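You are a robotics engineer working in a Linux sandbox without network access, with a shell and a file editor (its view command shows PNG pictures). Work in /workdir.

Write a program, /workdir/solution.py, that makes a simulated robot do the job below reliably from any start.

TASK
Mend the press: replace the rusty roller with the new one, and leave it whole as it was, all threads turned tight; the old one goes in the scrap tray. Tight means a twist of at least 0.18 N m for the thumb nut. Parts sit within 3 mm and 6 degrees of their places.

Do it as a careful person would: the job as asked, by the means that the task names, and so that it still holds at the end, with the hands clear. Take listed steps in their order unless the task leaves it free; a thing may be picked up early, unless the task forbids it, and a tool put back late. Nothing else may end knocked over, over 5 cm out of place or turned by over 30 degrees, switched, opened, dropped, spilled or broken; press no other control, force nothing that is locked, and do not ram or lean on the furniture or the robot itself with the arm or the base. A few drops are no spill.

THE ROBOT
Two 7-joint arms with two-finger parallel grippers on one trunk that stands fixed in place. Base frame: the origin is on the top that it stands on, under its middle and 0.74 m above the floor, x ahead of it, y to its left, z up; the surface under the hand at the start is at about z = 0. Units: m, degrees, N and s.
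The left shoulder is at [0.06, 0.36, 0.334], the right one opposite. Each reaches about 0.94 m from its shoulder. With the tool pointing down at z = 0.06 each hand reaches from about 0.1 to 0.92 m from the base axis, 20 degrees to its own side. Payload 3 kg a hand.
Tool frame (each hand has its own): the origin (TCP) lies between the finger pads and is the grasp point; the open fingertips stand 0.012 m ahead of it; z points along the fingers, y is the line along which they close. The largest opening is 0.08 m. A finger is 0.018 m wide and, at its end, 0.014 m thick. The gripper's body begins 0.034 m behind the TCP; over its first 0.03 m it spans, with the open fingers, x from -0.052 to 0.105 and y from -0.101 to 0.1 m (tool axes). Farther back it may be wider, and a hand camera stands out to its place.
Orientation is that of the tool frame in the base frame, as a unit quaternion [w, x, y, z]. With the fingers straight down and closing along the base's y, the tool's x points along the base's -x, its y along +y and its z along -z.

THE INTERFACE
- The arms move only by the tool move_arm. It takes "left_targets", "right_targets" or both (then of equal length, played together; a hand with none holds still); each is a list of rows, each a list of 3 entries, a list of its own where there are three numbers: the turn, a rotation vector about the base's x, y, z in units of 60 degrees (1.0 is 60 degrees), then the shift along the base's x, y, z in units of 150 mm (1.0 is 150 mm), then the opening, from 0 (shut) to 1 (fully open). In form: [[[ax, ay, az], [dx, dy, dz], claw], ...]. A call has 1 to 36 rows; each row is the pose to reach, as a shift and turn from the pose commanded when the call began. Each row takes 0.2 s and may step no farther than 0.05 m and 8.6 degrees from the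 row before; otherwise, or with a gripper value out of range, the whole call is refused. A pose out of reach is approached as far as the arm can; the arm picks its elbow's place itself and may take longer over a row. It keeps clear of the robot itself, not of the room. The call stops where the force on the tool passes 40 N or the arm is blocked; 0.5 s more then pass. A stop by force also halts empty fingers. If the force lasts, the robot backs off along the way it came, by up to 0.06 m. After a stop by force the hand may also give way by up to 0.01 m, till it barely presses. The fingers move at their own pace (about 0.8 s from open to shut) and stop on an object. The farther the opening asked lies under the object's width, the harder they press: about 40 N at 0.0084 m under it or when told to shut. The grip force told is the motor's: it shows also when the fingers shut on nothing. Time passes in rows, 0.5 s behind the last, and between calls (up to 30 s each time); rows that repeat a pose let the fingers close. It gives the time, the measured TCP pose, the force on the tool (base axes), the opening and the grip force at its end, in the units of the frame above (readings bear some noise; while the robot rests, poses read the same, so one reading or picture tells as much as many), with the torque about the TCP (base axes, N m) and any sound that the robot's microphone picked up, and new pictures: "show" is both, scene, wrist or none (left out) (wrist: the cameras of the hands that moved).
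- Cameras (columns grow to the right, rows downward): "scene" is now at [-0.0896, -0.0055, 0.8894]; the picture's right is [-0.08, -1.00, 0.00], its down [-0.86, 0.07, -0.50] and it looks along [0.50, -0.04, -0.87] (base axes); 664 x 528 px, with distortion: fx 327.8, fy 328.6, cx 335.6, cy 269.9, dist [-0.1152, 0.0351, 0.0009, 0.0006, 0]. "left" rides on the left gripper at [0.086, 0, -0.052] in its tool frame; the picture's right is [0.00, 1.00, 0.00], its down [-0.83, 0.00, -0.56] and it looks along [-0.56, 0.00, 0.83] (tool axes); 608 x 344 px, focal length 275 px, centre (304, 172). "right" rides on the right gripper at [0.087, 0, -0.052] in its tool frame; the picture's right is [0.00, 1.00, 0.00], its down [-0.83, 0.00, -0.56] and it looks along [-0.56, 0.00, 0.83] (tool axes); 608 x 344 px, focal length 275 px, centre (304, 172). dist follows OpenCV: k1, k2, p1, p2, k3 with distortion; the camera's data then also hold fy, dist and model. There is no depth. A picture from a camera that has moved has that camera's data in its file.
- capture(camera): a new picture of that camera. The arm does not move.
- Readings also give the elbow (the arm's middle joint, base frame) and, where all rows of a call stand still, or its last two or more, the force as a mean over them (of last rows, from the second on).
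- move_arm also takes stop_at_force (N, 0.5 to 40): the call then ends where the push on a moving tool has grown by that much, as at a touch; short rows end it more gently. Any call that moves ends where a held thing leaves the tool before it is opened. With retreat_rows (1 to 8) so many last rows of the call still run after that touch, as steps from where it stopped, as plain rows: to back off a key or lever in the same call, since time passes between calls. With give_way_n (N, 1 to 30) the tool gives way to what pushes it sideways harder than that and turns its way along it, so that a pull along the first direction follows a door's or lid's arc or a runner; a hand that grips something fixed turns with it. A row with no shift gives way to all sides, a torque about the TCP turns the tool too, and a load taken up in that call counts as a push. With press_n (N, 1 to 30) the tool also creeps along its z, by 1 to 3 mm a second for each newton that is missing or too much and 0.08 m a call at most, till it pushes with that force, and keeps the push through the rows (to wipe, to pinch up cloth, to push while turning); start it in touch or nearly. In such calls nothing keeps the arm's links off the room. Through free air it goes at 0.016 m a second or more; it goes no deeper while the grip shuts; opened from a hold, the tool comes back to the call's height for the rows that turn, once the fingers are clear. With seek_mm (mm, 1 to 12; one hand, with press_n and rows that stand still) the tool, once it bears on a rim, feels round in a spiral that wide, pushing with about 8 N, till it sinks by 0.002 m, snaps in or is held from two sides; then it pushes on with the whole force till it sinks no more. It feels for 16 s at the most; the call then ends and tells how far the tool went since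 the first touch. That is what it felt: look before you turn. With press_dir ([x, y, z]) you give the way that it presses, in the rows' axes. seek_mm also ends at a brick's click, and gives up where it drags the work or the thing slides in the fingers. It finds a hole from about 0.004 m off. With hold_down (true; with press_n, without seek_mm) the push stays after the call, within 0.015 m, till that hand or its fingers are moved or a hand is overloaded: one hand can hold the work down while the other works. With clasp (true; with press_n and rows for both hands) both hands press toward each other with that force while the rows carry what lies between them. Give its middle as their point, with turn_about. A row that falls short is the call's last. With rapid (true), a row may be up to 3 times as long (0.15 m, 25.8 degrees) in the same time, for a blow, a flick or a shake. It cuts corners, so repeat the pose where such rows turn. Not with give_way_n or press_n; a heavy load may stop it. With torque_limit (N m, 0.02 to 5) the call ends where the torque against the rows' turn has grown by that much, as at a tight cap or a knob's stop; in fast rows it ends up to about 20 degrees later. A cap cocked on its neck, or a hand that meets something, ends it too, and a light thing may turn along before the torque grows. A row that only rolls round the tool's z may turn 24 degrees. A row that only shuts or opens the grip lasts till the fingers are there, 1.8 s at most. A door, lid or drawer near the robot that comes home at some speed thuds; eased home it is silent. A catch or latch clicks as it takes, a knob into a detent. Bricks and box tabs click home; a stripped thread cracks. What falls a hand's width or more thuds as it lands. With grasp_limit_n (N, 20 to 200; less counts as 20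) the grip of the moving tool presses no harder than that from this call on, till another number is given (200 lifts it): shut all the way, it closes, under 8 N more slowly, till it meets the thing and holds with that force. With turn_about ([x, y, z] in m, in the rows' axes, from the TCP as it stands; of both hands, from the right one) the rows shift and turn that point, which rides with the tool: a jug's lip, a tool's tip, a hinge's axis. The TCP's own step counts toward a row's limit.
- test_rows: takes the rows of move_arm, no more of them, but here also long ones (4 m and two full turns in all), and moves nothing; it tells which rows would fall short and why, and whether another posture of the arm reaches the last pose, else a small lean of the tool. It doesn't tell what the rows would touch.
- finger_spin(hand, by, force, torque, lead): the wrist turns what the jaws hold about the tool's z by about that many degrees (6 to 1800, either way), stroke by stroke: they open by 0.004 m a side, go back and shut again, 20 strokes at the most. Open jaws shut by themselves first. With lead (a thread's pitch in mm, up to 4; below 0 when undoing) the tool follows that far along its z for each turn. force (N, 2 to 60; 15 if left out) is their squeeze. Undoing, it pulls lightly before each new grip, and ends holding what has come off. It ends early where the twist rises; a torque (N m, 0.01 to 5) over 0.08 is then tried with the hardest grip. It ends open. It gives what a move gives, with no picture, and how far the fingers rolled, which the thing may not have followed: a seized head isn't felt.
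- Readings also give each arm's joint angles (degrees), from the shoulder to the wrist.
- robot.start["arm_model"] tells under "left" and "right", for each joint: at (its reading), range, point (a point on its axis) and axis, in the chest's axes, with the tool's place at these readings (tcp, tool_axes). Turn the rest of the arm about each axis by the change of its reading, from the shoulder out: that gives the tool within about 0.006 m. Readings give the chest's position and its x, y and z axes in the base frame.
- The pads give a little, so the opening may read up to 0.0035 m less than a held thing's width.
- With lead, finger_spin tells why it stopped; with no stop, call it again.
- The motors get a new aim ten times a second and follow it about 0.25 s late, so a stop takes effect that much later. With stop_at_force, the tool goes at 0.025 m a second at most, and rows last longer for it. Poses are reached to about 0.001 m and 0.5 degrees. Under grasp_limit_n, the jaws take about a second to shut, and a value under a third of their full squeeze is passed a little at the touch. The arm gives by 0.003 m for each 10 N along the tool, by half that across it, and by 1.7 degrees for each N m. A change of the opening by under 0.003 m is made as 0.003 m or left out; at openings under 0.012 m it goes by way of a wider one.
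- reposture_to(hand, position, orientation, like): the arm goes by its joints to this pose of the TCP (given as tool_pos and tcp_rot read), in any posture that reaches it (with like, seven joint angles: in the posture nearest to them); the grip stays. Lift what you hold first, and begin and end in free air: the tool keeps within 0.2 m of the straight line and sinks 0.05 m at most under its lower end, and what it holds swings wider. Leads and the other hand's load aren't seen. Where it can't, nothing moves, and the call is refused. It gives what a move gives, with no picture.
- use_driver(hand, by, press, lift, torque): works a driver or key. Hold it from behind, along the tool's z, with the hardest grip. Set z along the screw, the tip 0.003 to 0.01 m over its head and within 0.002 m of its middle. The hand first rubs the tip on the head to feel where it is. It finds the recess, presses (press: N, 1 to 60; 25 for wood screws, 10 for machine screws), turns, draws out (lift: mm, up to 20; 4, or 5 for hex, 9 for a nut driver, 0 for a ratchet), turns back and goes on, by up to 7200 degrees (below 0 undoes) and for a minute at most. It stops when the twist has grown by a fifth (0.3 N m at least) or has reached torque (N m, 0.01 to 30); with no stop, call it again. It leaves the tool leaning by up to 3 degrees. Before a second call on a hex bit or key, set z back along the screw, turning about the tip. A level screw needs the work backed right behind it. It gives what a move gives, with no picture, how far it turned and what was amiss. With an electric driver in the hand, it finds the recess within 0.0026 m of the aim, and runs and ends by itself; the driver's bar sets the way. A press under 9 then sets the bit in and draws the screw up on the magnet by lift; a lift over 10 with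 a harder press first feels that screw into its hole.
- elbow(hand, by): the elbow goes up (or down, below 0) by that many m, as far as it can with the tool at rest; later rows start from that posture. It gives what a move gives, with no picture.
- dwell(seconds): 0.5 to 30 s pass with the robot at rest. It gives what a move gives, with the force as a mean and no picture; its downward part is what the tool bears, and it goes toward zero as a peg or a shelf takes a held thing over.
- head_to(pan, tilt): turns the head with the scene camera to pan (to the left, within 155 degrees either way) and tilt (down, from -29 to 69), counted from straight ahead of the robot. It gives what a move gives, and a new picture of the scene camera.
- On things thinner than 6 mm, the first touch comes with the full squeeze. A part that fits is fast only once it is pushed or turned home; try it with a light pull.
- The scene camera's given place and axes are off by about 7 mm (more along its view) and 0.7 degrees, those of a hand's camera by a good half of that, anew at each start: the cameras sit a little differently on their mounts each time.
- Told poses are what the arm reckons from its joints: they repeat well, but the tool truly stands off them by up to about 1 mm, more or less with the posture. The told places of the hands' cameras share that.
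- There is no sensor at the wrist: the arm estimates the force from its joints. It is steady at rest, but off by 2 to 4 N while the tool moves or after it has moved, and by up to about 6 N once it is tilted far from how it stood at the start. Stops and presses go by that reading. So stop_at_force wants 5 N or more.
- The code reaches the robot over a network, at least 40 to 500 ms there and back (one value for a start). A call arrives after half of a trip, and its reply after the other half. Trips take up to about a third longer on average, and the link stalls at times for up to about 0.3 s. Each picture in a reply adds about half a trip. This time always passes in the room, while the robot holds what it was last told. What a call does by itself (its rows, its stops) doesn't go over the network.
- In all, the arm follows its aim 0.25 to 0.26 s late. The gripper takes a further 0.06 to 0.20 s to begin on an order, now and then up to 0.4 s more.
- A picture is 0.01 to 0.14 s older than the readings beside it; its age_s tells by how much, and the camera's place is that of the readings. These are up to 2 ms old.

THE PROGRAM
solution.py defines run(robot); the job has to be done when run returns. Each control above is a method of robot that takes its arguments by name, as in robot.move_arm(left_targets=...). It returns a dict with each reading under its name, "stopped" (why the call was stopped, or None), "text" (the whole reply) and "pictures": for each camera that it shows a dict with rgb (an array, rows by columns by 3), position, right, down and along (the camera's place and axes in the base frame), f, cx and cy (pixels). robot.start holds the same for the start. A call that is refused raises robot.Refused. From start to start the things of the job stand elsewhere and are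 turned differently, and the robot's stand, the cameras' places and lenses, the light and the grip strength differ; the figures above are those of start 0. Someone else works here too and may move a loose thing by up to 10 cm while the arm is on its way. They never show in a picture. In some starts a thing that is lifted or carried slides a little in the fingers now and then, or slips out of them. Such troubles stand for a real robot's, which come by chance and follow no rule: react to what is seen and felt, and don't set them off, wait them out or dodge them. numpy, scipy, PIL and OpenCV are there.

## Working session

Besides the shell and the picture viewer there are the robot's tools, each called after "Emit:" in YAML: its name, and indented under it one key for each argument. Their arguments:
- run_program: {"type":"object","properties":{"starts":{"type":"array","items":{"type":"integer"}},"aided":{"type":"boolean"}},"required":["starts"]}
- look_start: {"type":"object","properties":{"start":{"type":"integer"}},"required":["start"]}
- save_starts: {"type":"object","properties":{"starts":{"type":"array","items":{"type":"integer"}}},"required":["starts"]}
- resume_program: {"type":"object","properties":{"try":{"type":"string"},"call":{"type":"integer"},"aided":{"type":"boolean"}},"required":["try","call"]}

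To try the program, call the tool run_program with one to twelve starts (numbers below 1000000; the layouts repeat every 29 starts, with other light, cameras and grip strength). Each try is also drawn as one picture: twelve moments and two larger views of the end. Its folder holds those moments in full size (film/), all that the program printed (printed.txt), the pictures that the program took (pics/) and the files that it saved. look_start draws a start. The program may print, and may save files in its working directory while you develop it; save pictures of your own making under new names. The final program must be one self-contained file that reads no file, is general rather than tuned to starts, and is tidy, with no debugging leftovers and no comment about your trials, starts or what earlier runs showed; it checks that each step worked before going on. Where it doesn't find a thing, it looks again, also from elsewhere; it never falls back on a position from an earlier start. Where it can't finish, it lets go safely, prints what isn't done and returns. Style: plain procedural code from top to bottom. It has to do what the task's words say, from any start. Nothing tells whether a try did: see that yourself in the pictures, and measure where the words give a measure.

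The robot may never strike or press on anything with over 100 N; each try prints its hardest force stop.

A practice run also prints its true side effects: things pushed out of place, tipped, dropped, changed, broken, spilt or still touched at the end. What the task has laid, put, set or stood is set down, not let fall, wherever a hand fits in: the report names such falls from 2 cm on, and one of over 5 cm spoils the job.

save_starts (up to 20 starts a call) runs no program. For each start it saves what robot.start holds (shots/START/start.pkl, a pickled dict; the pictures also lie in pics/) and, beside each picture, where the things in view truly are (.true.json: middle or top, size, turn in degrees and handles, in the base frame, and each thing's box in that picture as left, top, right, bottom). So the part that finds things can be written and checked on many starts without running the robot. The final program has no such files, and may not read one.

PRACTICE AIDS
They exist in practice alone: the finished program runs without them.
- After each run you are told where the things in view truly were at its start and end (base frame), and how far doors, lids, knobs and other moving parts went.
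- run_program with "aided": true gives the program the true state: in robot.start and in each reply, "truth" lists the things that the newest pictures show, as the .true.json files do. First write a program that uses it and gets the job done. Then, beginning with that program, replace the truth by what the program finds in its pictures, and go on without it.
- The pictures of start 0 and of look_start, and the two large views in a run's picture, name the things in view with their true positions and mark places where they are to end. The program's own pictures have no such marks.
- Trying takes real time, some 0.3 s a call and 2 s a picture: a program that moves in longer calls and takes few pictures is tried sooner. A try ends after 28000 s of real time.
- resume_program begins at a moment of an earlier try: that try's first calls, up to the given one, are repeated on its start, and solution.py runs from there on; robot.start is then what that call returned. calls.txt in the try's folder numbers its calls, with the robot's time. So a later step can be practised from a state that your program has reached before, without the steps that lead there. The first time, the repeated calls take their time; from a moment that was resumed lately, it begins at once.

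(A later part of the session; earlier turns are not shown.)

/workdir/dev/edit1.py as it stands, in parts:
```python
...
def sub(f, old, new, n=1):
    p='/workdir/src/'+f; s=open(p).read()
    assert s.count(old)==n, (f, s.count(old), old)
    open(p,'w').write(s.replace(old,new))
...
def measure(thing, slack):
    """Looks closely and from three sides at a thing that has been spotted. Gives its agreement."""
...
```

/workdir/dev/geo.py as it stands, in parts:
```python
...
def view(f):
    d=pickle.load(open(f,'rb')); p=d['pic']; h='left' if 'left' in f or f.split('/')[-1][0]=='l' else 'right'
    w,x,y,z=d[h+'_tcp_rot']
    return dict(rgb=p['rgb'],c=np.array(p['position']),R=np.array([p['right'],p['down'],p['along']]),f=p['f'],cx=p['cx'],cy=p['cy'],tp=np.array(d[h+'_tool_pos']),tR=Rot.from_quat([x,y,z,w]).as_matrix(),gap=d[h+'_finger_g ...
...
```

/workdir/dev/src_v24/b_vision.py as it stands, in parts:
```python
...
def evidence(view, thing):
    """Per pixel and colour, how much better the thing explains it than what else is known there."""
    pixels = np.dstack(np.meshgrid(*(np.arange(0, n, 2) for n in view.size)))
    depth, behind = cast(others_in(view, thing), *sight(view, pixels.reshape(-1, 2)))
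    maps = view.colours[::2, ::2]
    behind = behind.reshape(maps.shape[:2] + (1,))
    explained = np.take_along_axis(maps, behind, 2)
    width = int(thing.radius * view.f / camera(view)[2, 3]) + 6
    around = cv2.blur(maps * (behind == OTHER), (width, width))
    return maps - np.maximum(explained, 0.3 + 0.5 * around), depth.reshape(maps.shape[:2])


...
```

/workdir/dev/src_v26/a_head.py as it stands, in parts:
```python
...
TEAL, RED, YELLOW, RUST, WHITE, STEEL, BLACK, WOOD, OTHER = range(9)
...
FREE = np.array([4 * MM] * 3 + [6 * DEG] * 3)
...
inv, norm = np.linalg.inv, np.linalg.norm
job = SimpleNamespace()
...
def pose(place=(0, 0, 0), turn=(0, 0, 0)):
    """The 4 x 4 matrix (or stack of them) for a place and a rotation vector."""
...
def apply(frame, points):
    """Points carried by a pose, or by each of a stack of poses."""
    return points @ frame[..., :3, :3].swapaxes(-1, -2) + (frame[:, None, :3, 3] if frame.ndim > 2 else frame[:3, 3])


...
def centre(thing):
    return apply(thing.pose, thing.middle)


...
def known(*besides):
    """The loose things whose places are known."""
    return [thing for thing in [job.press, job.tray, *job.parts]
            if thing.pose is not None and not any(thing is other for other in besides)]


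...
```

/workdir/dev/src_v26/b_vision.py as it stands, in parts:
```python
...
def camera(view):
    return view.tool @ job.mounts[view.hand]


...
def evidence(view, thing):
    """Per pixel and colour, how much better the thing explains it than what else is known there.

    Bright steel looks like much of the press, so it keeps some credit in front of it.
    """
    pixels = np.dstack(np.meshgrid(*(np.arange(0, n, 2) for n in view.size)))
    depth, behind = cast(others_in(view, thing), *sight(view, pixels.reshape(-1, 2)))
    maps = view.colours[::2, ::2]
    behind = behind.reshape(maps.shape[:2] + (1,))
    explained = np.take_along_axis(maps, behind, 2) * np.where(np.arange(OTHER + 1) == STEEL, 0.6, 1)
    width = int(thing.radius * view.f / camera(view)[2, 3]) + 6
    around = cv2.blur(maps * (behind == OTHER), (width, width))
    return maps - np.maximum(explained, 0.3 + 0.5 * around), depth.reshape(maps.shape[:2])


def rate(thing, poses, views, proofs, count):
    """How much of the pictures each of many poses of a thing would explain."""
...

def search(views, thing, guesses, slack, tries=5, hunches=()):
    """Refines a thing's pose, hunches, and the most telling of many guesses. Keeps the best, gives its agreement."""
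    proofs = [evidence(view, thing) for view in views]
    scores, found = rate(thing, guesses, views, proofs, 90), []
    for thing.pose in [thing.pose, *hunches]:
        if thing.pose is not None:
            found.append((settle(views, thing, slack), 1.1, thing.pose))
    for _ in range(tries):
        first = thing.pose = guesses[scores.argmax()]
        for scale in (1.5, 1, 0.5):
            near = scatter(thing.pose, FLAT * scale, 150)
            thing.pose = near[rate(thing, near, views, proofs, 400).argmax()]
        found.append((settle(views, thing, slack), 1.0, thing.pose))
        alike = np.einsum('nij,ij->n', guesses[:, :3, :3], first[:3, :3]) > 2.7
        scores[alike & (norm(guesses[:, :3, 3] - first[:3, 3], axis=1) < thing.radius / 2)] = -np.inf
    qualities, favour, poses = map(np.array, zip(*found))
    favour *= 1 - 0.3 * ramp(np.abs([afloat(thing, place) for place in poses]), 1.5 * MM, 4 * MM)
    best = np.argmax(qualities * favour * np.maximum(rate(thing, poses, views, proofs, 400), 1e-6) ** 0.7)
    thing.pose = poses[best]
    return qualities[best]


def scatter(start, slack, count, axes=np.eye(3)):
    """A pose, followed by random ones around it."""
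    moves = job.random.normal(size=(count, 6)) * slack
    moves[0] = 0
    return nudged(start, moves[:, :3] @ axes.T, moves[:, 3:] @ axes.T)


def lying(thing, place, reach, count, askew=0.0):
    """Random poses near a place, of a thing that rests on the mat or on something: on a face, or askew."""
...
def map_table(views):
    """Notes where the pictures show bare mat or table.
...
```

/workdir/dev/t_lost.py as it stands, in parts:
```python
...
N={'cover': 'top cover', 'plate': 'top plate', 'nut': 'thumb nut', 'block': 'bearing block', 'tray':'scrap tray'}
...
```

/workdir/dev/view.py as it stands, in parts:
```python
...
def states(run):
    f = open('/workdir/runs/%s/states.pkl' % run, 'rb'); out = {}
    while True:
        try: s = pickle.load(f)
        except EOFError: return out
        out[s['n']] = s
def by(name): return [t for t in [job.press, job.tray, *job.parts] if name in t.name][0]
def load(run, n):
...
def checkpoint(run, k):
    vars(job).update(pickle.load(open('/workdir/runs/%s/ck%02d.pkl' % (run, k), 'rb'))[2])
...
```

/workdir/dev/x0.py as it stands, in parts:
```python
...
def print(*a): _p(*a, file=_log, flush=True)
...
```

```bash
cd /workdir; grep -v 'test:' runs/026_start66/log.txt | awk '/new roller slipped/{f=1} f' | cut -c1-200 | head -50; echo; grep -v 'test:' runs/026_start66/log.txt | grep -B12 'new roller slipped' | cut -c1-200
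```

```text
  999.2 #330  XX Setback the new roller slipped out of the fingers
  999.2 #330  find new roller
 1006.4 #334    search new roller 1 0.41 [446.5 -196.4 47.1|1.2 -0.5 3.0] err(141.5 -8.4 22.1) yaw-90 tilt11/3
 1028.9 #348    search new roller 3 0.22 [444.7 -187.2 32.8|178.1 17.9 9.7] err(139.7 0.8 7.8) yaw-90 tilt11/20
 1040.6 #352    search new roller 1 0.53 [451.0 -198.2 30.2|0.5 -1.2 -0.0] err(146.0 -10.2 5.2) yaw-90 tilt11/1
 1065.4 #366    search new roller 3 0.20 [440.1 -189.8 34.2|-0.4 45.5 -4.7] err(135.1 -1.8 9.2) yaw-90 tilt11/46
 1074.6 #370    search new roller 1 0.48 [445.1 -210.9 36.3|173.9 58.0 -11.7] err(140.1 -22.9 11.3) yaw-90 tilt11/59
 1102.6 #385    search new roller 3 0.26 [441.1 -212.4 37.4|-179.9 58.7 -0.5] err(136.1 -24.4 12.4) yaw-90 tilt11/59
 1114.6 #389    search new roller 1 0.31 [531.9 184.9 14.4|176.9 -0.2 1.5] err(226.9 372.9 -10.6) yaw-90 tilt11/2
 1133.9 #402    search new roller 3 0.45 [533.2 184.9 16.2|179.7 -0.7 1.2] err(228.2 372.9 -8.8) yaw-90 tilt11/1
 1139.8 #404    reposture [80.0, -13.5, -56.7, 131.0, -9.9, 60.9, 39.3] [45.8, -22.1, 0.7, 137.6, 0.3, 64.4, -45.4] None
 1147.9 #408    search new roller 1 0.66 [15.0 283.0 17.4|-100.7 1.2 -0.1] err(-290.0 471.0 -7.6) yaw-90 tilt11/1
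 1159.7 #459    reposture [53.4, -27.2, 16.3, 148.5, -6.4, 72.7, -40.2] [44.0, -22.1, 2.3, 137.5, 1.0, 64.4, -45.8] None
 1168.6 #463    search new roller 1 0.39 [534.1 162.1 20.0|179.0 1.8 -2.2] err(229.1 350.1 -5.0) yaw-90 tilt11/3
 1190.6 #476    search new roller 3 0.38 [527.9 178.9 28.5|5.0 -50.7 -9.2] err(222.9 366.9 3.5) yaw-90 tilt11/51
 1196.0 #478    reposture [25.8, -5.2, -2.0, 128.9, 4.0, 59.7, 44.2] [46.6, -22.0, 0.0, 137.5, -0.2, 64.5, -44.9] None
 1205.8 #482    search new roller 1 0.42 [520.1 316.2 16.1|178.0 -1.6 3.3] err(215.1 504.2 -8.9) yaw-90 tilt11/4
 1226.3 #496    search new roller 3 0.31 [529.9 302.4 18.1|161.2 0.6 -3.8] err(224.9 490.4 -6.9) yaw-90 tilt11/4
 1231.7 #498    reposture [25.4, -14.9, -18.4, 138.3, -2.3, 60.2, 33.5] [46.4, -22.0, 0.2, 137.5, 0.0, 64.5, -44.9] None
 1241.7 #502    search new roller 1 0.35 [123.9 -298.6 53.7|4.1 -5.0 37.0] err(-181.1 -110.6 28.7) yaw-90 tilt11/37
 1264.4 #558    search new roller 3 0.14 [79.9 -309.8 16.6|53.4 -16.9 7.1] err(-225.1 -121.8 -8.4) yaw-90 tilt11/18
 1264.4 #558  -> [533.2 184.5 16.3|-0.2 -0.3 -1.1] err(228.2 372.5 -8.7) yaw-90 tilt11/1
 1284.2 #565  there press True [354.7 49.2 8.5|-0.1 0.0 0.0] err(-0.3 -0.8 -0.5) yaw-90 tilt0/0 0.81 0.81 0.81 0.18
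 1284.2 #565  XX Setback the hand cannot get at the new roller
 1289.5 #567  reposture [74.5, -19.0, -27.6, 141.7, -10.6, 55.7, -43.4] [52.0, -8.5, 2.2, 124.2, 0.1, 64.3, -45.2] None
 1291.2 #567  make_room new roller
 1295.7 #571  there press True [354.7 49.0 8.5|-0.0 0.0 0.0] err(-0.3 -1.0 -0.5) yaw-90 tilt0/0 0.80 0.80 0.80 0.80
 1295.7 #571  XX Setback the hand cannot get at the new roller
 1300.9 #573  reposture [47.3, -16.7, -1.3, 141.8, -0.4, 55.1, -51.3] [50.3, -8.4, 3.8, 123.9, 0.6, 64.7, -45.3] None
 1316.3 #579  there press True [354.2 49.2 8.5|0.4 0.0 0.0] err(-0.8 -0.8 -0.5) yaw-90 tilt0/0 0.76 0.76 0.09 0.22
 1316.3 #580  grip [-4.8 -15.7 10.3|90.1 -0.3 155.0] 0.031779340528988134 tool [528.3 169.0 26.9|89.9 0.8 154.7]
 1325.5 #583  there new roller True [533.8 184.9 16.3|0.2 -0.3 -1.1] err(228.8 372.9 -8.7) yaw-90 tilt11/1 0.43 0.18 0.39 0.45
 1334.5 #589  XX Setback the fingers met something on their way to the new roller
 1336.8 #591  reposture [64.4, -24.3, -40.3, 149.6, -48.3, 34.0, -28.7] [45.9, -22.1, 0.6, 137.6, 0.2, 64.5, -45.2] None
 1338.8 #591  find new roller
 1344.3 #595    search new roller 1 0.35 [525.2 191.2 16.5|6.4 0.8 -1.5] err(220.2 379.2 -8.5) yaw-90 tilt11/2
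 1365.6 #609    search new roller 3 0.41 [537.6 170.4 14.6|-178.9 0.5 -0.4] err(232.6 358.4 -10.4) yaw-90 tilt11/1
 1378.4 #613    search new roller 1 0.49 [524.9 195.6 43.5|-7.0 32.2 -16.7] err(219.9 383.6 18.5) yaw-90 tilt11/36
 1401.7 #626    search new roller 3 0.37 [536.2 184.2 17.9|-1.4 -0.1 -5.0] err(231.2 372.2 -7.1) yaw-90 tilt11/5
 1412.3 #630    search new roller 1 0.55 [533.3 183.2 18.0|-0.9 0.6 -2.3] err(228.3 371.2 -7.0) yaw-90 tilt11/2
 1434.1 #644    search new roller 3 0.40 [536.1 181.4 16.4|1.7 -0.7 1.8] err(231.1 369.4 -8.6) yaw-90 tilt11/2
 1449.0 #649    search new roller 1 0.43 [537.3 175.9 16.3|0.4 0.0 -0.8] err(232.3 363.9 -8.7) yaw-90 tilt11/1
 1468.8 #662    search new roller 3 0.34 [533.5 178.6 20.9|-2.5 0.2 -3.2] err(228.5 366.6 -4.1) yaw-90 tilt11/3
 1482.9 #667    search new roller 1 0.57 [382.1 58.5 99.2|2.3 -2.8 3.3] err(77.1 246.5 74.2) yaw-90 tilt11/4
 1502.1 #677    search new roller 3 0.32 [382.4 56.5 95.7|1.3 -3.5 1.1] err(77.4 244.5 70.7) yaw-90 tilt11/4
 1510.4 #681    search new roller 1 0.40 [539.4 192.4 17.9|-173.8 -0.8 -2.9] err(234.4 380.4 -7.1) yaw-90 tilt11/3
 1532.5 #694    search new roller 3 0.37 [533.8 188.1 21.9|177.3 0.8 7.0] err(228.8 376.1 -3.1) yaw-90 tilt11/7
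 1538.5 #696    reposture [34.4, -6.2, -13.8, 129.9, 2.3, 59.5, 45.2] [45.7, -22.2, 0.7, 137.6, 0.6, 64.4, -45.5] None
 1548.6 #700    search new roller 1 0.37 [519.8 341.4 16.6|1.9 1.0 2.1] err(214.8 529.4 -8.4) yaw-90 tilt11/2
 1569.6 #714    search new roller 3 0.30 [534.6 300.0 16.3|155.5 -0.3 1.4] err(229.6 488.0 -8.7) yaw-90 tilt11/1

  943.6 #304  there scrap tray True [439.6 279.6 8.5|-0.0 0.0 0.0] err(-0.4 -0.4 -0.5) yaw-90 tilt0/0 0.88 0.66 0.76 0.44
  947.8 #307  hold [-0.4 0.1 3.2|-90.0 -0.1 179.8] err(-0.6 -0.8 -0.3) yaw-90 tilt11/0 0.75
  953.5 #310  jaws 0.04 [439.8 279.4 31.5|-90.2 0.1 179.8] [-1.2, -0.2, 1.3] [65.1, 58.8, -8.2, 72.7, 9.6, 49.3, -35.4]
  957.5 #313  there rusty roller True [439.4 278.0 28.5|-0.2 0.0 0.0] err(-0.6 -2.0 -0.5) yaw-90 tilt11/0 0.76 0.76 0.43 0.56
  957.5 #313  ===== 9 g new roller real 1321
  976.3 #320  there press True [354.4 49.3 8.5|0.4 0.0 0.0] err(-0.6 -0.7 -0.5) yaw-90 tilt0/0 0.77 0.77 0.77 0.22
  976.3 #321  grip [0.0 0.0 3.0|90.0 0.0 180.0] 0.032 tool [307.7 -190.8 27.4|89.7 0.0 180.0]
  986.9 #324  there new roller True [302.9 -190.3 24.4|0.6 0.0 0.0] err(-2.1 -0.3 -0.6) yaw-90 tilt11/0 0.65 0.65 0.65 0.32
  993.5 #327  jaws 0.0311 [303.8 -190.3 27.7|90.3 0.1 179.9] [2.9, 1.1, 0.6] [64.8, 37.8, 1.2, 113.9, -1.7, 28.2, -22.5]
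  997.2 #329  hold [0.8 -0.1 2.4|90.0 -0.1 -179.9] err(-0.9 0.5 0.9) yaw-90 tilt11/0 0.74
  997.2 #330  !! move_arm stopped in row 6 (left hand): the held thing left the tool; the commanded pose is now the measured one [] [64.8, 19.4, 1.4, 115.5, -0.6, 44.9, -23.1]
  997.2 #330  SOUND ['heard: thud']
  999.2 #330  XX Setback the new roller slipped out of the fingers
```

```bash
cd /workdir; grep -v 'test:' runs/026_start59/log.txt | awk '/left bearing block slipped/{f=1} f' | grep -v -E 'reposture|search.* 3 ' | cut -c1-190 | head -120
```

```text
  675.4 #191  XX Setback the left bearing block slipped out of the fingers
  675.4 #191  find left bearing block
  681.7 #195    search left bearing block 1 0.74 [212.5 198.4 19.5|62.7 79.2 -116.9] err(1.6 2.6 -1.4) yaw180 tilt0/95
  707.3 #209  -> [200.2 196.4 8.5|-90.2 0.2 0.1] err(0.2 0.3 -0.5) yaw180 tilt0/0
  707.3 #209  ===== 8 scrap rusty roller real 1079
  707.3 #210  grip [-0.0 -0.0 3.0|-90.0 0.0 180.0] 0.032 tool [306.1 -49.9 105.2|-90.1 0.0 -180.0]
  729.8 #214  there press True [305.3 -50.5 9.2|0.1 0.0 0.0] err(0.3 -0.5 0.2) yaw-90 tilt0/0 0.70 0.70 0.05 0.07
  736.7 #217  jaws 0.0311 [305.6 -50.4 105.1|-89.9 0.0 179.8] [0.2, 0.1, -2.0] [67.4, 3.2, -15.2, 157.0, 2.7, 20.1, -40.5]
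  740.5 #219  hold [-0.2 -0.2 3.0|-90.1 0.1 179.8] err(0.5 0.2 0.6) yaw-90 tilt11/0 0.81
  747.4 #223  there scrap tray True [389.7 179.7 9.2|0.8 0.0 0.0] err(-0.3 -0.3 0.2) yaw-90 tilt0/0 0.86 0.62 0.86 0.38
  751.6 #226  hold [-0.2 -0.2 2.9|-90.1 0.2 179.8] err(0.5 0.2 0.8) yaw-90 tilt11/0 0.78
  757.2 #229  jaws 0.0403 [389.4 179.4 32.0|-89.4 0.2 179.7] [-0.1, 0.2, -1.9] [67.7, 41.3, -9.2, 106.6, 11.9, 33.0, -39.9]
  761.3 #232  there rusty roller True [389.5 178.3 29.2|0.8 0.0 0.0] err(0.5 -1.7 0.2) yaw-90 tilt11/0 0.76 0.76 0.48 0.55
  761.3 #232  ===== 9 g new roller real 1138
  778.9 #238  there press True [304.9 -50.4 9.2|0.3 0.0 0.0] err(-0.1 -0.4 0.2) yaw-90 tilt0/0 0.86 0.86 0.87 0.15
  778.9 #239  grip [0.0 0.0 3.0|90.0 0.0 180.0] 0.032 tool [258.2 -290.4 28.1|89.1 0.0 -180.0]
  790.2 #242  there new roller True [256.6 -289.6 25.1|-1.1 0.0 0.0] err(1.6 0.4 0.1) yaw-90 tilt11/0 0.54 0.04 0.54 0.06
  796.7 #245  jaws 0.0311 [255.3 -290.0 28.2|89.0 -0.2 -180.0] [-3.3, -0.5, 0.7] [88.3, 49.4, -16.8, 93.6, 19.9, 40.2, -29.4]
  800.5 #247  hold [-0.2 0.1 3.1|89.4 -0.1 -179.8] err(-0.1 -0.1 0.3) yaw-91 tilt12/0 0.73
  808.0 #251  hold [-0.2 0.1 3.0|89.4 -0.1 -179.8] err(0.3 0.6 0.1) yaw-90 tilt12/0 0.76
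  808.0 #251  there press True [304.5 -50.2 9.2|-0.1 0.0 0.0] err(-0.5 -0.2 0.2) yaw-90 tilt0/0 0.76 0.76 0.05 0.33
  817.4 #254  hold [-0.2 0.1 3.0|89.4 -0.1 -179.8] err(-0.6 -0.0 0.5) yaw-90 tilt13/0 0.75
  817.4 #254  sink 0.3 [304.4 -50.0 102.5|-0.1 -0.2 -0.1] [-1.0, 0.7, -2.6]
  819.1 #255  jaws 0.0403 [304.3 -49.8 105.4|89.4 0.2 179.8] [-1.5, 0.5, 0.4] [88.5, 14.5, -27.3, 141.8, 15.2, 25.7, -42.3]
  823.3 #258  seated new roller [0.3 0.4 0.2|0.0 0.4 0.6] err(-0.2 0.3 0.4) yaw-90 tilt11/1 0.76
  823.3 #258  ===== 10 g left bearing block real 1218
  839.0 #264  there press True [305.1 -50.7 9.2|0.2 0.0 0.0] err(0.1 -0.7 0.2) yaw-90 tilt0/0 0.79 0.78 0.79 0.12
  839.0 #265  grip [-0.0 0.0 23.0|180.0 0.0 180.0] 0.021 tool [200.2 196.3 31.5|-90.2 0.2 -179.9]
  849.1 #268  there left bearing block True [200.2 196.4 8.5|90.0 -0.2 -0.1] err(0.2 0.4 -0.5) yaw180 tilt0/0 0.95 0.96 0.95 0.95
  855.5 #271  jaws 0.0199 [200.2 196.5 31.2|-90.0 0.3 -179.8] [-1.3, -0.2, -0.9] [83.1, 34.4, -6.6, 120.3, 8.7, 25.4, -20.2]
  858.5 #273  hold [-2.3 -0.3 23.4|180.0 -0.2 179.9] err(0.7 1.6 -1.1) yaw180 tilt0/0 0.89
  860.8 #276  *** injected left bearing block [0.2606, 0.0879, 0.1915]
  860.8 #276  !! move_arm injected: the held thing left the tool [] [83.4, 2.7, -17.5, 138.7, 1.4, 38.3, 27.4]
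  865.4 #276  XX Setback the left bearing block slipped out of the fingers
  865.4 #276  find left bearing block
  870.1 #280    search left bearing block 1 0.91 [234.8 135.0 26.4|-91.6 1.3 89.4] err(-0.2 0.3 -0.5) yaw140 tilt90/89
  895.6 #294  -> [235.2 134.5 26.1|87.5 0.3 -87.6] err(0.2 -0.0 -0.5) yaw140 tilt90/88
  915.2 #298  there press True [305.0 -50.3 9.2|0.2 0.0 0.0] err(0.0 -0.3 0.2) yaw-90 tilt0/0 0.77 0.76 0.11 0.12
  915.2 #299  grip [-0.0 -8.5 13.9|90.0 -77.8 180.0] 0.023999999999990994 tool [221.7 135.1 35.1|177.5 9.8 -179.7]
  926.6 #302  there left bearing block True [234.7 134.3 26.1|87.2 0.3 -87.6] err(-0.2 -0.2 -0.5) yaw140 tilt90/88 0.83 0.41 0.39 0.83
  933.0 #305  jaws 0.0231 [221.2 135.1 35.2|177.4 10.0 -179.5] [0.8, -0.8, -2.7] [55.3, 29.6, 14.9, 129.7, -43.5, 24.9, 111.0]
  936.1 #307  hold [-12.0 -0.3 10.1|90.3 0.5 99.7] err(0.2 -0.6 -0.2) yaw155 tilt90/90 0.76
  936.1 #307  XX Setback the left bearing block has to be set down and taken afresh
  936.1 #310  parking [578.4 -188.0 4.0|-90.4 -0.1 -30.3]
  953.2 #315  hold [-12.3 -0.3 10.3|90.4 0.8 99.3] err(0.0 0.4 -1.1) yaw0 tilt30/31 0.89
  959.0 #318  jaws 0.0322 [578.4 -187.8 18.6|0.2 -50.6 179.9] [4.1, -1.8, -3.2] [11.7, 33.1, 8.0, 129.2, -150.2, 35.7, -16.5]
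  962.3 #320  find left bearing block
  976.6 #327    search left bearing block 1 0.34 [584.0 -186.9 9.4|-90.6 -1.0 -32.9] err(-10.0 1.2 8.6) yaw0 tilt90/33
  985.6 #332    search left bearing block 1 0.30 [415.1 135.7 38.6|-68.7 -48.2 147.0] T?
 1027.4 #350    search left bearing block 1 0.00 [578.6 -187.4 4.0|-90.4 -0.1 -30.3] T?
 1036.0 #354    search left bearing block 1 0.56 [600.9 -190.3 24.9|-84.3 7.5 176.4] err(0.1 -1.0 4.0) yaw0 tilt90/172
 1048.3 #360    search left bearing block 1 0.00 [578.6 -187.4 4.0|-90.4 -0.1 -30.3] err(-15.9 0.6 3.5) yaw0 tilt90/30
 1052.3 #362    XX Setback the left bearing block is nowhere to be seen
 1053.2 #363  find left bearing block
 1062.9 #369    search left bearing block 1 0.07 [281.1 -520.7 6.8|49.3 2.0 -33.4] err(-107.3 -256.6 -4.0) yaw-180 tilt0/33
 1071.2 #373    search left bearing block 1 0.51 [399.9 103.3 9.8|-15.5 -0.2 3.9] T?
 1112.8 #391    search left bearing block 1 0.00 [578.6 -187.4 4.0|-90.4 -0.1 -30.3] T?
 1125.0 #397    search left bearing block 1 0.66 [609.1 -180.1 12.8|75.9 85.8 -156.4] err(2.3 -0.8 2.0) yaw0 tilt90/94
 1135.8 #402    search left bearing block 1 0.00 [578.6 -187.4 4.0|-90.4 -0.1 -30.3] err(-15.9 0.6 3.5) yaw0 tilt90/30
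 1139.6 #404    XX Setback the left bearing block is nowhere to be seen
 1140.6 #405  find left bearing block
 1158.1 #414    search left bearing block 1 0.51 [393.0 -256.3 41.5|-64.1 87.2 99.7] err(-1.5 0.7 21.4) yaw-180 tilt0/90
 1197.5 #432    search left bearing block 1 0.04 [391.6 222.6 8.2|-157.4 -0.1 3.6] err(-208.6 411.3 9.2) yaw0 tilt90/4
 1203.9 #436    search left bearing block 1 0.53 [361.0 119.3 24.4|-81.3 6.3 -85.9] err(-12.1 380.9 5.2) yaw-180 tilt0/86
 1245.9 #455    search left bearing block 1 0.89 [589.9 -188.9 8.9|92.6 -0.3 89.3] err(0.9 -0.4 -0.9) yaw0 tilt90/89
 1261.7 #463    search left bearing block 1 0.37 [378.1 236.3 18.9|-126.8 -84.7 -12.8] err(-213.6 431.4 9.9) yaw0 tilt90/85
 1306.5 #480  -> [378.3 239.1 14.7|-92.1 2.1 -78.4] err(-211.0 426.6 7.0) yaw0 tilt90/78
 1310.7 #484  there press True [305.4 -50.2 9.2|0.2 0.0 0.0] err(0.4 -0.2 0.2) yaw-90 tilt0/0 0.83 0.83 0.17 0.03
 1310.7 #485  grip [5.0 13.4 11.7|-1.7 0.3 94.4] 0.022497184158690186 tool [387.2 243.2 30.4|87.9 -0.4 172.8]
 1319.8 #488  there left bearing block True [377.6 241.9 14.7|78.2 -2.1 78.4] err(-211.9 427.6 7.0) yaw0 tilt90/78 0.42 0.44 0.46 0.47
 1330.4 #494  XX Setback the fingers met something on their way to the left bearing block
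 1335.2 #496  find left bearing block
 1344.3 #500    search left bearing block 1 0.36 [416.7 262.5 8.3|0.5 1.4 4.2] err(-183.0 449.7 9.2) yaw0 tilt90/4
 1392.6 #519    search left bearing block 1 0.51 [391.2 228.1 7.3|75.8 -2.5 1.9] err(-208.5 415.5 8.3) yaw0 tilt90/3
 1436.9 #538    search left bearing block 1 0.67 [273.4 -521.9 12.6|101.9 27.6 51.0] err(-102.9 -257.0 -1.2) yaw-180 tilt0/56
 1449.0 #544    search left bearing block 1 0.24 [385.9 270.9 10.0|-54.9 8.3 0.8] err(-213.4 457.5 10.9) yaw0 tilt90/8
 1499.8 #569    search left bearing block 1 0.00 [377.6 241.9 14.7|78.2 -2.1 78.4] err(-211.9 427.6 7.0) yaw0 tilt90/78
 1506.1 #573    search left bearing block 1 0.78 [589.8 -188.7 9.9|165.6 -74.6 31.7] err(-0.0 2.6 2.4) yaw0 tilt90/77
 1516.9 #579    search left bearing block 1 0.53 [382.6 268.7 21.2|119.5 -80.5 -24.1] err(-216.4 445.8 12.8) yaw0 tilt90/81
 1563.2 #599    search left bearing block 1 0.15 [371.4 270.0 10.1|39.2 2.9 -0.7] err(-228.3 458.4 11.0) yaw0 tilt90/3
 1563.2 #599    XX Setback the left bearing block is nowhere to be seen
 1563.2 #599  find left bearing block
 1579.8 #606    search left bearing block 1 0.39 [411.1 222.3 31.0|177.8 -43.9 -94.5] err(-190.0 399.4 20.4) yaw0 tilt90/93
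 1632.3 #626    search left bearing block 1 0.35 [398.9 265.8 13.0|-121.5 0.7 1.9] err(-201.5 453.8 14.0) yaw0 tilt90/2
 1676.2 #644    search left bearing block 1 0.00 [377.6 241.9 14.7|78.2 -2.1 78.4] err(-211.9 427.6 7.0) yaw0 tilt90/78
 1684.4 #648    search left bearing block 1 0.26 [416.6 226.4 20.2|-45.3 -43.1 44.2] err(-192.6 412.8 15.9) yaw0 tilt90/58
 1735.7 #668    search left bearing block 1 0.70 [391.4 111.4 35.3|174.3 40.3 -95.6] err(-209.0 288.5 24.5) yaw0 tilt90/94
 1780.4 #688    search left bearing block 1 0.57 [604.6 -176.0 10.3|-16.9 -5.9 86.7] err(1.4 1.5 0.9) yaw0 tilt90/87
 1791.9 #694    search left bearing block 1 0.00 [377.6 241.9 14.7|78.2 -2.1 78.4] err(-211.9 427.6 7.0) yaw0 tilt90/78
 1803.0 #700    search left bearing block 1 0.51 [414.3 209.0 15.0|91.0 3.0 3.4] err(-185.1 397.5 16.0) yaw0 tilt90/5
 1833.7 #715    XX Setback the left bearing block is nowhere to be seen
 1833.7 #715  find left bearing block
 1848.9 #719    search left bearing block 1 0.35 [396.3 237.6 9.7|63.1 0.1 -2.4] err(-204.1 425.8 10.7) yaw0 tilt90/2
 1899.1 #739    search left bearing block 1 0.44 [384.7 263.4 12.5|0.8 -1.2 7.6] err(-215.5 449.9 13.5) yaw0 tilt90/8
 1939.9 #757    search left bearing block 1 0.83 [608.0 -188.6 16.7|-85.1 0.7 88.4] err(-3.0 -1.5 7.0) yaw0 tilt90/88
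 1950.8 #763    search left bearing block 1 0.36 [391.2 235.8 25.0|-0.8 83.7 -43.2] err(-200.7 431.2 15.9) yaw0 tilt90/85
 1999.9 #783    search left bearing block 1 0.00 [377.6 241.9 14.7|78.2 -2.1 78.4] err(-211.9 427.6 7.0) yaw0 tilt90/78
 2006.1 #787    search left bearing block 1 0.59 [598.2 -197.9 17.0|176.4 26.4 82.4] err(-1.7 1.0 8.3) yaw0 tilt90/83
 2016.0 #792    search left bearing block 1 0.00 [377.6 241.9 14.7|78.2 -2.1 78.4] err(-211.9 427.6 7.0) yaw0 tilt90/78
 2029.2 #800    search left bearing block 1 0.51 [405.8 230.0 19.5|-98.8 -2.3 88.5] err(-205.0 419.6 9.7) yaw0 tilt90/89
 2060.0 #815  -> [389.0 227.4 20.2|-10.6 85.7 -103.7] err(-211.6 426.4 10.0) yaw0 tilt90/91
 2060.0 #815  make_room left bearing block
 2075.8 #819  there press True [305.0 -50.9 9.2|0.2 0.0 0.0] err(-0.0 -0.9 0.2) yaw-90 tilt0/0 0.75 0.75 0.13 0.10
 2075.8 #821  grip [-11.4 -0.0 17.2|-0.0 -72.0 180.0] 0.020599999999994463 tool [387.2 244.8 31.3|91.7 19.0 175.6]
 2091.8 #825  there left bearing block True [387.1 224.8 20.2|-13.9 85.7 -103.7] err(-212.9 423.8 10.0) yaw0 tilt90/91 0.47 0.49 0.39 0.56
 2098.0 #828  jaws 0.0192 [386.3 242.3 31.0|88.6 19.0 175.8] [-0.8, 0.5, -2.8] [57.5, 57.4, 9.8, 73.2, -21.7, 67.4, -193.9]
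 2101.0 #830  hold [-12.9 -0.0 16.2|-0.0 -72.0 -180.0] err(-212.9 423.6 38.2) yaw0 tilt90/91 0.00 0.00 0.05 0.03
 2101.0 #830  XX Setback the left bearing block has to be set down and taken afresh
 2101.0 #831  parking [556.1 -228.0 2.9|0.2 21.0 0.0]
 2112.2 #835  !! move_arm stopped in row 5 (right hand): the force on the tool passed its limit at 40 N (the readings are from after the stop); the commanded pose is now the measured one [] 
 2113.9 #835  XX Setback the hand met something: stopped in row 5 (right hand): the force on the tool passed its limit at 40 N (the readings are from after the stop); the commanded pose is n
 2113.9 #836  parking [556.1 -228.0 2.9|0.2 21.0 0.0]
 2113.9 #837  !! move_arm stopped in row 3 (right hand): the force on the tool passed its limit at 49 N (the readings are from after the stop); the commanded pose is now the measured one [] 
 2115.6 #837  XX Setback the hand met something: stopped in row 3 (right hand): the force on the tool passed its limit at 49 N (the readings are from after the stop); the commanded pose is n
 2115.6 #837  XX GiveUp the left bearing block cannot be dealt with
 2115.6 #838  parking [556.1 -228.0 2.9|0.2 21.0 0.0]
 2115.6 #839  !! move_arm stopped in row 3 (right hand): the force on the tool passed its limit at 44 N (the readings are from after the stop); the commanded pose is now the measured one [] 
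 2117.4 #839  XX Setback the hand met something: stopped in row 3 (right hand): the force on the tool passed its limit at 44 N (the readings are from after the stop); the commanded pose is n
 2117.4 #840  parking [556.1 -228.0 2.9|0.2 21.0 0.0]
 2117.4 #841  !! move_arm stopped in row 3 (right hand): the force on the tool passed its limit at 52 N (the readings are from after the stop); the commanded pose is now the measured one [] 
```

```bash
cd /workdir; cat > dev/stat_find.py <<'EOF'
import re,glob,collections
rows=collections.defaultdict(lambda:[[],[]])
for f in sorted(glob.glob('runs/02[46]_*/log.txt')):
    L=[l for l in open(f) if ' search ' in l]
    for i,l in enumerate(L):
        m=re.search(r'#(\d+)\s+search (.*?) (\d) ([\d.]+) \[.*?\] (?:err\((.*?)\)|T\?)',l)
        if not m or m[3]=='1': continue
        if i+1<len(L) and re.search(r'#(\d+)',L[i+1])[1]==m[1]: continue
        e=max(abs(float(x)) for x in m[5].split()) if m[5] else 99
        rows[m[2].split()[-1]][e>4].append(float(m[4]))
for k,(a,b) in rows.items():
    print(k,'TRUE',sorted(a)); print('   FALSE n=%d'%len(b),sorted(b)[-25:])
EOF
python3 dev/stat_find.py; cd dev; python3 view.py 026_start66 329 334 352 370
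```

```text
roller TRUE [0.65, 0.69, 0.7, 0.7, 0.7, 0.71, 0.71, 0.72, 0.73, 0.73, 0.74, 0.74, 0.74, 0.74, 0.74, 0.75, 0.75, 0.75, 0.76, 0.76, 0.76, 0.76, 0.76, 0.77, 0.77, 0.77, 0.77, 0.78, 0.79, 0.8, 0.8, 0.8, 0.83, 0.84, 0.84, 0.84, 0.88]
   FALSE n=101 [0.41, 0.41, 0.42, 0.42, 0.43, 0.43, 0.43, 0.43, 0.43, 0.44, 0.44, 0.44, 0.45, 0.45, 0.45, 0.46, 0.46, 0.46, 0.46, 0.46, 0.48, 0.49, 0.51, 0.52, 0.58]
nut TRUE [0.68, 0.7, 0.76, 0.77, 0.77, 0.77, 0.78, 0.79, 0.8, 0.82, 0.83, 0.84, 0.84, 0.85, 0.85, 0.87, 0.88, 0.88, 0.9, 0.9, 0.91, 0.91, 0.91, 0.92, 0.92, 0.93, 0.94, 0.94, 0.94, 0.94, 0.94, 0.95, 0.95, 0.95, 0.96, 0.96, 0.98]
   FALSE n=71 [0.0, 0.0, 0.0, 0.0, 0.0, 0.01, 0.02, 0.02, 0.02, 0.03, 0.03, 0.03, 0.04, 0.04, 0.04, 0.04, 0.05, 0.06, 0.07, 0.09, 0.49, 0.5, 0.61, 0.78, 0.82]
plate TRUE [0.79, 0.85, 0.86, 0.86, 0.87, 0.88, 0.9, 0.91, 0.92, 0.93, 0.94, 0.94, 0.94, 0.94]
   FALSE n=0 []
block TRUE [0.59, 0.6, 0.6, 0.71, 0.71, 0.71, 0.72, 0.73, 0.73, 0.74, 0.74, 0.74, 0.74, 0.75, 0.75, 0.75, 0.75, 0.76, 0.76, 0.76, 0.77, 0.77, 0.79, 0.8, 0.8, 0.8, 0.8, 0.8, 0.81, 0.81, 0.82, 0.82, 0.84, 0.84, 0.85, 0.85, 0.86, 0.88, 0.89, 0.91, 0.92, 0.93, 0.93]
   FALSE n=28 [0.26, 0.27, 0.28, 0.3, 0.3, 0.33, 0.36, 0.36, 0.36, 0.37, 0.37, 0.37, 0.38, 0.38, 0.4, 0.41, 0.41, 0.42, 0.43, 0.44, 0.44, 0.44, 0.47, 0.5, 0.54]
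cover TRUE [0.4, 0.86, 0.87, 0.89, 0.89, 0.9, 0.91, 0.91, 0.91, 0.91, 0.91, 0.92, 0.92, 0.92, 0.92, 0.93, 0.94, 0.94, 0.97]
   FALSE n=3 [0.18, 0.3, 0.36]
```

View /workdir/v/m.png

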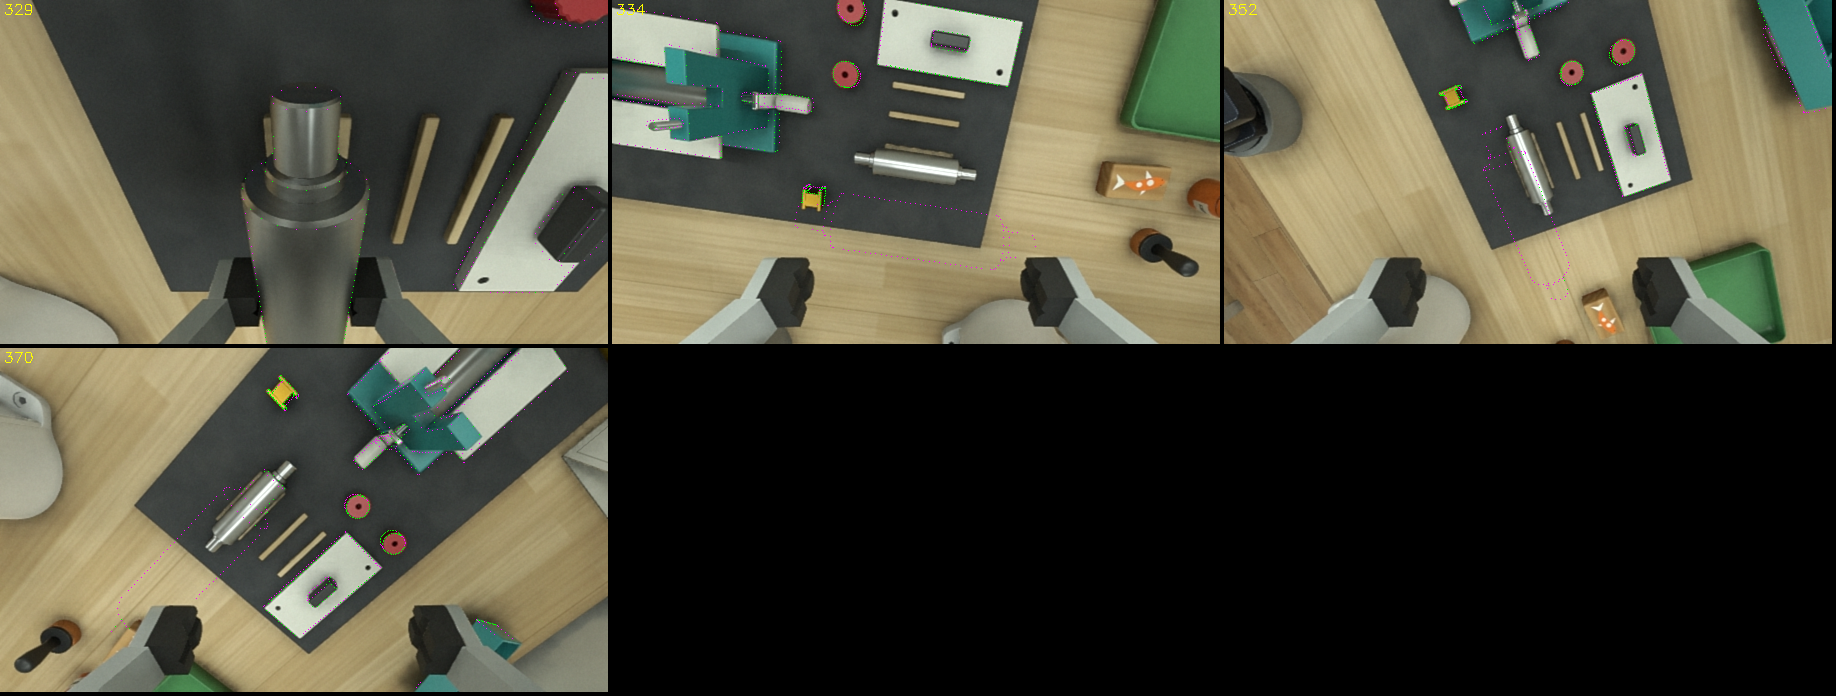

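```bash
cd /workdir/dev; cat t_lost.py t_first.py; nproc; free -g | head -2; grep -h 'search.*nut 3 0.[6-8]' ../runs/02[46]_*/log.txt | awk -F'err\\(' '{split($2,a," "); if (a[1]^2+a[2]^2+a[3]^2>16) print}' | cut -c1-170; grep -l 'cover 3 0.40' ../runs/02[46]_*/log.txt
```

```text
"""offline test of the close-up search on recorded pictures of lost things"""
import sys, re, time, os
import view
from view import *
N={'cover': 'top cover', 'plate': 'top plate', 'nut': 'thumb nut', 'block': 'bearing block', 'tray':'scrap tray'}
def cases(pattern):
    for f in sorted(glob.glob('/workdir/runs/%s/log.txt'%pattern)):
        run=f.split('/')[-2]; step=0
        for l in open(f):
            m=re.search(r'===== (\d+)',l)
            if m: step=int(m.group(1))
            m=re.search(r'#(\d+) +search (.*) 3 (\d\.\d\d) ',l)
            if m and 'press' not in m.group(2): yield run,int(m.group(1)),m.group(2),step
def setup(run,n,name,step):
    checkpoint(run,step); S=list(states(run)); k=S.index(n)
    views=[load(run,m) for m in S[k-2:k+1]]; t=by(name); job.random=np.random.default_rng(1)
    return views,t
def truth(views,t):
    c=[x for v in views[::-1] for x in (v.truth or []) if x['name']==N.get(t.name.split()[-1],t.name) and 'centre' in x]
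    return min(c,key=lambda x:norm(x['centre']-centre(t))) if c else None
def tell(views,t):
    x=truth(views,t)
    if x is None: return 'T?'
    return 'err(%5.1f %5.1f %5.1f) tilt %3.0f/%3.0f'%(*((centre(t)-x['centre'])*1e3),x.get('tilt',0),np.degrees(np.arccos(np.clip(t.pose[2,2],-1,1))))
if __name__=='__main__':
    for c in cases(sys.argv[1]):
        if len(sys.argv)>2 and sys.argv[2] not in c[2]: continue
        views,t=setup(*c); view.look_at=lambda *a: views; view.map_table=lambda v: None; t.lost=True; t0=time.process_time()
        q=measure(t,FREE); print(c[0][4:],c[1],c[2][-12:],'q %.2f'%q,tell(views,t),'%.0fs'%(time.process_time()-t0),flush=True)
"""offline: the first wide look of find on recorded pictures"""
from t_lost import *
def firsts(pattern):
    for f in sorted(glob.glob('/workdir/runs/%s/log.txt'%pattern)):
        run=f.split('/')[-2]; step=0; fresh=False
        for l in open(f):
            m=re.search(r'===== (\d+)',l)
            if m: step=int(m.group(1))
            if 'slipped' in l: fresh=True
            m=re.search(r'#(\d+) +search (.*) 1 (\d\.\d\d) ',l)
            if m and fresh: fresh=False; yield run,int(m.group(1)),m.group(2),step,m.group(3)
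for run,n,name,step,q0 in firsts(sys.argv[1]):
    if sys.argv[2] not in name: continue
    checkpoint(run,step); v=load(run,n); t=by(name); t.lost=True; job.random=np.random.default_rng(1); job.held=None
    place=t.pose[:3,3]*(1,1,0)+.04*Z; map_table([v])
    g=np.vstack([lying(t,place,r,30000,askew=.2) for r in (.1,.27)])
    hunches=pose(np.linspace(0, t.rim, 4)[:, None] * Z) @ job.press.pose @ t.seat
    hq=[]; p=t.pose
    for t.pose in hunches: hq.append('%.2f'%settle([v],t,FREE))
    t.pose=p; q=search([v],t,g,FREE,8,hunches)
    print(run[4:],n,name[-12:],q0,'q %.2f'%q,tell([v],t),fmt(t.pose),hq,flush=True)
2
               total        used        free      shared  buff/cache   available
Mem:               3           0           2           0           1           3
  678.3 #306    search right thumb nut 3 0.76 [363.9 110.9 150.7|21.4 -79.8 151.1] err(-3.3 -0.2 2.4) yaw-90 tilt0/99
 2105.4 #969    search right thumb nut 3 0.61 [384.0 111.3 150.9|87.4 -81.5 -77.5] err(1.2 -0.1 4.2) yaw-90 tilt0/88
../runs/024_start53/log.txt
```

```bash
cd /workdir/dev; cat > e13.py <<'EOF'
from edit1 import *
sub(B, '''    """Per pixel and colour, how much better the thing explains it than what else is known there.

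    Bright steel looks like much of the press, so it keeps some credit in front of it.
    """
''', '''    """Per pixel and colour, how much better the thing explains it than what else is known there."""
''')
sub(B, "    explained = np.take_along_axis(maps, behind, 2) * np.where(np.arange(OTHER + 1) == STEEL, 0.6, 1)\n", "    explained = np.take_along_axis(maps, behind, 2)\n")
EOF
python3 e13.py
cat > t_collect.py <<'EOF'
"""dump the candidates of recorded searches for lost things"""
from t_lost import *
import inspect
src=open('/workdir/src/b_vision.py').read(); a=src.index('def search('); b=src.index('def scatter')
code=src[a:b].replace("    thing.pose = poses[best]\n","    thing.pose = poses[best]; OUT.append((qualities,favour,poses,rate(thing,poses,views,proofs,400)))\n")
view.OUT=[]; exec(code,vars(view))
def allcases(pattern):
    for f in sorted(glob.glob('/workdir/runs/%s/log.txt'%pattern)):
        run=f.split('/')[-2]; step=0; fresh=0; last=None
        for l in open(f):
            m=re.search(r'===== (\d+)',l)
            if m: step=int(m.group(1))
            if 'slipped' in l or 'parking' in l: fresh=4
            m=re.search(r'#(\d+) +search (.*) (\d) (\d\.\d\d) ',l)
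            if m and fresh and m[1]!=last and 'press' not in m[2]: fresh-=1; last=m[1]; yield run,int(m[1]),m[2],step,int(m[3])
res=[]
for run,n,name,step,k in allcases('02[46]_*'):
    if not re.search(sys.argv[1],name): continue
    checkpoint(run,step); S=list(states(run)); i=S.index(n)
    if i>=k: views=[load(run,m) for m in S[i-k+1:i+1]]
    t=by(name); t.lost=True; job.held=None; job.random=np.random.default_rng(1); view.OUT.clear()
    tr=[x['centre'] for v in views for x in (v.truth or []) if x['name']==N.get(t.name.split()[-1],t.name) and 'centre' in x]
    tl=[x.get('tilt',0) for v in views for x in (v.truth or []) if x['name']==N.get(t.name.split()[-1],t.name) and 'centre' in x]
    keep=[j for j,c in enumerate(tr) if not any(norm(centre(o)-c)<.008 for o in known(t)) and not any(o.seated and norm(apply(job.press.pose@o.seat,o.middle)-c)<.008 for o in job.parts if o is not t)]
    tr=[tr[j] for j in keep]; tl=[tl[j] for j in keep]
    hunches=pose(np.linspace(0, t.rim, 4)[:, None] * Z) @ job.press.pose @ t.seat
    if k==1:
        v=views[0]; eye=camera(v); place=eye[:3,3]+eye[:3,2]*(0.04-eye[2,3])/eye[2,2]; map_table(views)
        view.search(views,t,np.vstack([lying(t,place,r,30000,askew=.2) for r in (.1,.27)]),FREE,8,hunches)
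    else:
        if t.pose is None: continue
        view.look_at=lambda *a: views; mt=view.map_table; view.map_table=lambda v: None; view.measure(t,FREE); view.map_table=mt
    for j,(q,f,P,r) in enumerate(view.OUT):
        c=apply(P,t.middle[None])[:,0]; e=np.array([[norm(a-b) for b in tr] or [1] for a in c]); te=np.array([abs(np.degrees(np.arccos(np.clip(p[2,2],-1,1)))-(tl[a.argmin()] if tl else 0)) for p,a in zip(P,e)])
        res.append(dict(run=run,n=n,name=name,k=k,j=j,q=q,f=f,r=r,e=e.min(1),te=te,seen=bool(tr)))
    pickle.dump(res,open(sys.argv[2],'wb'))
print(len(res))
EOF
(nohup python3 t_collect.py 'roller|cover|plate' c1.pkl > c1.out 2>&1 &); (nohup python3 t_collect.py 'nut|block' c2.pkl > c2.out 2>&1 &); sleep 120; cat c1.out c2.out; python3 -c "
import pickle
for f in ('c1.pkl','c2.pkl'): r=pickle.load(open(f,'rb')); print(len(r), r[-1]['run'])"
```

```text
Traceback (most recent call last):
  File "/workdir/dev/t_collect.py", line 19, in <module>
    checkpoint(run,step); S=list(states(run)); i=S.index(n)
                                                 ~~~~~~~^^^
ValueError: 333 is not in list
7 024_start40
39 024_start44
```

```bash
cd /workdir/dev; pkill -f t_collect; sed -i 's/i=S.index(n)$/i=max(j for j,m in enumerate(S) if m<=n)/' t_collect.py; (nohup python3 t_collect.py 'roller|cover|plate' c1.pkl > c1.out 2>&1 &); (nohup python3 t_collect.py 'nut|block' c2.pkl > c2.out 2>&1 &); sleep 570; cat c1.out c2.out; python3 -c "
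import pickle
for f in ('c1.pkl','c2.pkl'): r=pickle.load(open(f,'rb')); print(len(r), r[-1]['run'])"
```

```text
140 026_start62
192 026_start59
```

```bash
cd /workdir/dev; cat > t_rule.py <<'EOF'
import pickle, numpy as np
R=pickle.load(open('c1.pkl','rb'))+pickle.load(open('c2.pkl','rb'))
def good(c):
    tol=.005 if c['k']==3 else .012
    g=c['e']<tol
    if c['k']==3 and 'roller' not in c['name']: g&=c['te']<25
    return g
rules={'now':lambda q,f,r:q*f*np.maximum(r,1e-6)**.7}
for p in (1,2,3):
    for fl in (0,.1,.2,.3,.5):
        rules['q%d fl%.1f'%(p,fl)]=lambda q,f,r,p=p,fl=fl:q**p*f*np.maximum(r,max(fl*r.max(),1e-6))**.7
rules['q']=lambda q,f,r:q*f
for nm,rule in rules.items():
    miss=[]; tot={1:0,3:0}
    for c in R:
        g=good(c)&(c['q']>.3)
        if not g.any(): continue
        tot[c['k']]+=1
        if not g[rule(c['q'],c['f'],c['r']).argmax()]: miss.append('%s:%d/%d%s'%(c['run'][9:],c['n'],c['k'],c['name'].split()[-1][0]))
    print(nm,tot,len(miss),' '.join(miss))
print('seen but no good candidate:',' '.join('%s:%d/%d%s'%(c['run'][9:],c['n'],c['k'],c['name'].split()[-1][0]) for c in R if c['seen'] and not (good(c)&(c['q']>.3)).any() and c['j']==0))
EOF
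sleep 200; cat c1.out c2.out; python3 t_rule.py
```

```text
176Traceback (most recent call last):
  File "/workdir/dev/t_rule.py", line 18, in <module>
    tot[c['k']]+=1
    ~~~^^^^^^^^
KeyError: 2
```

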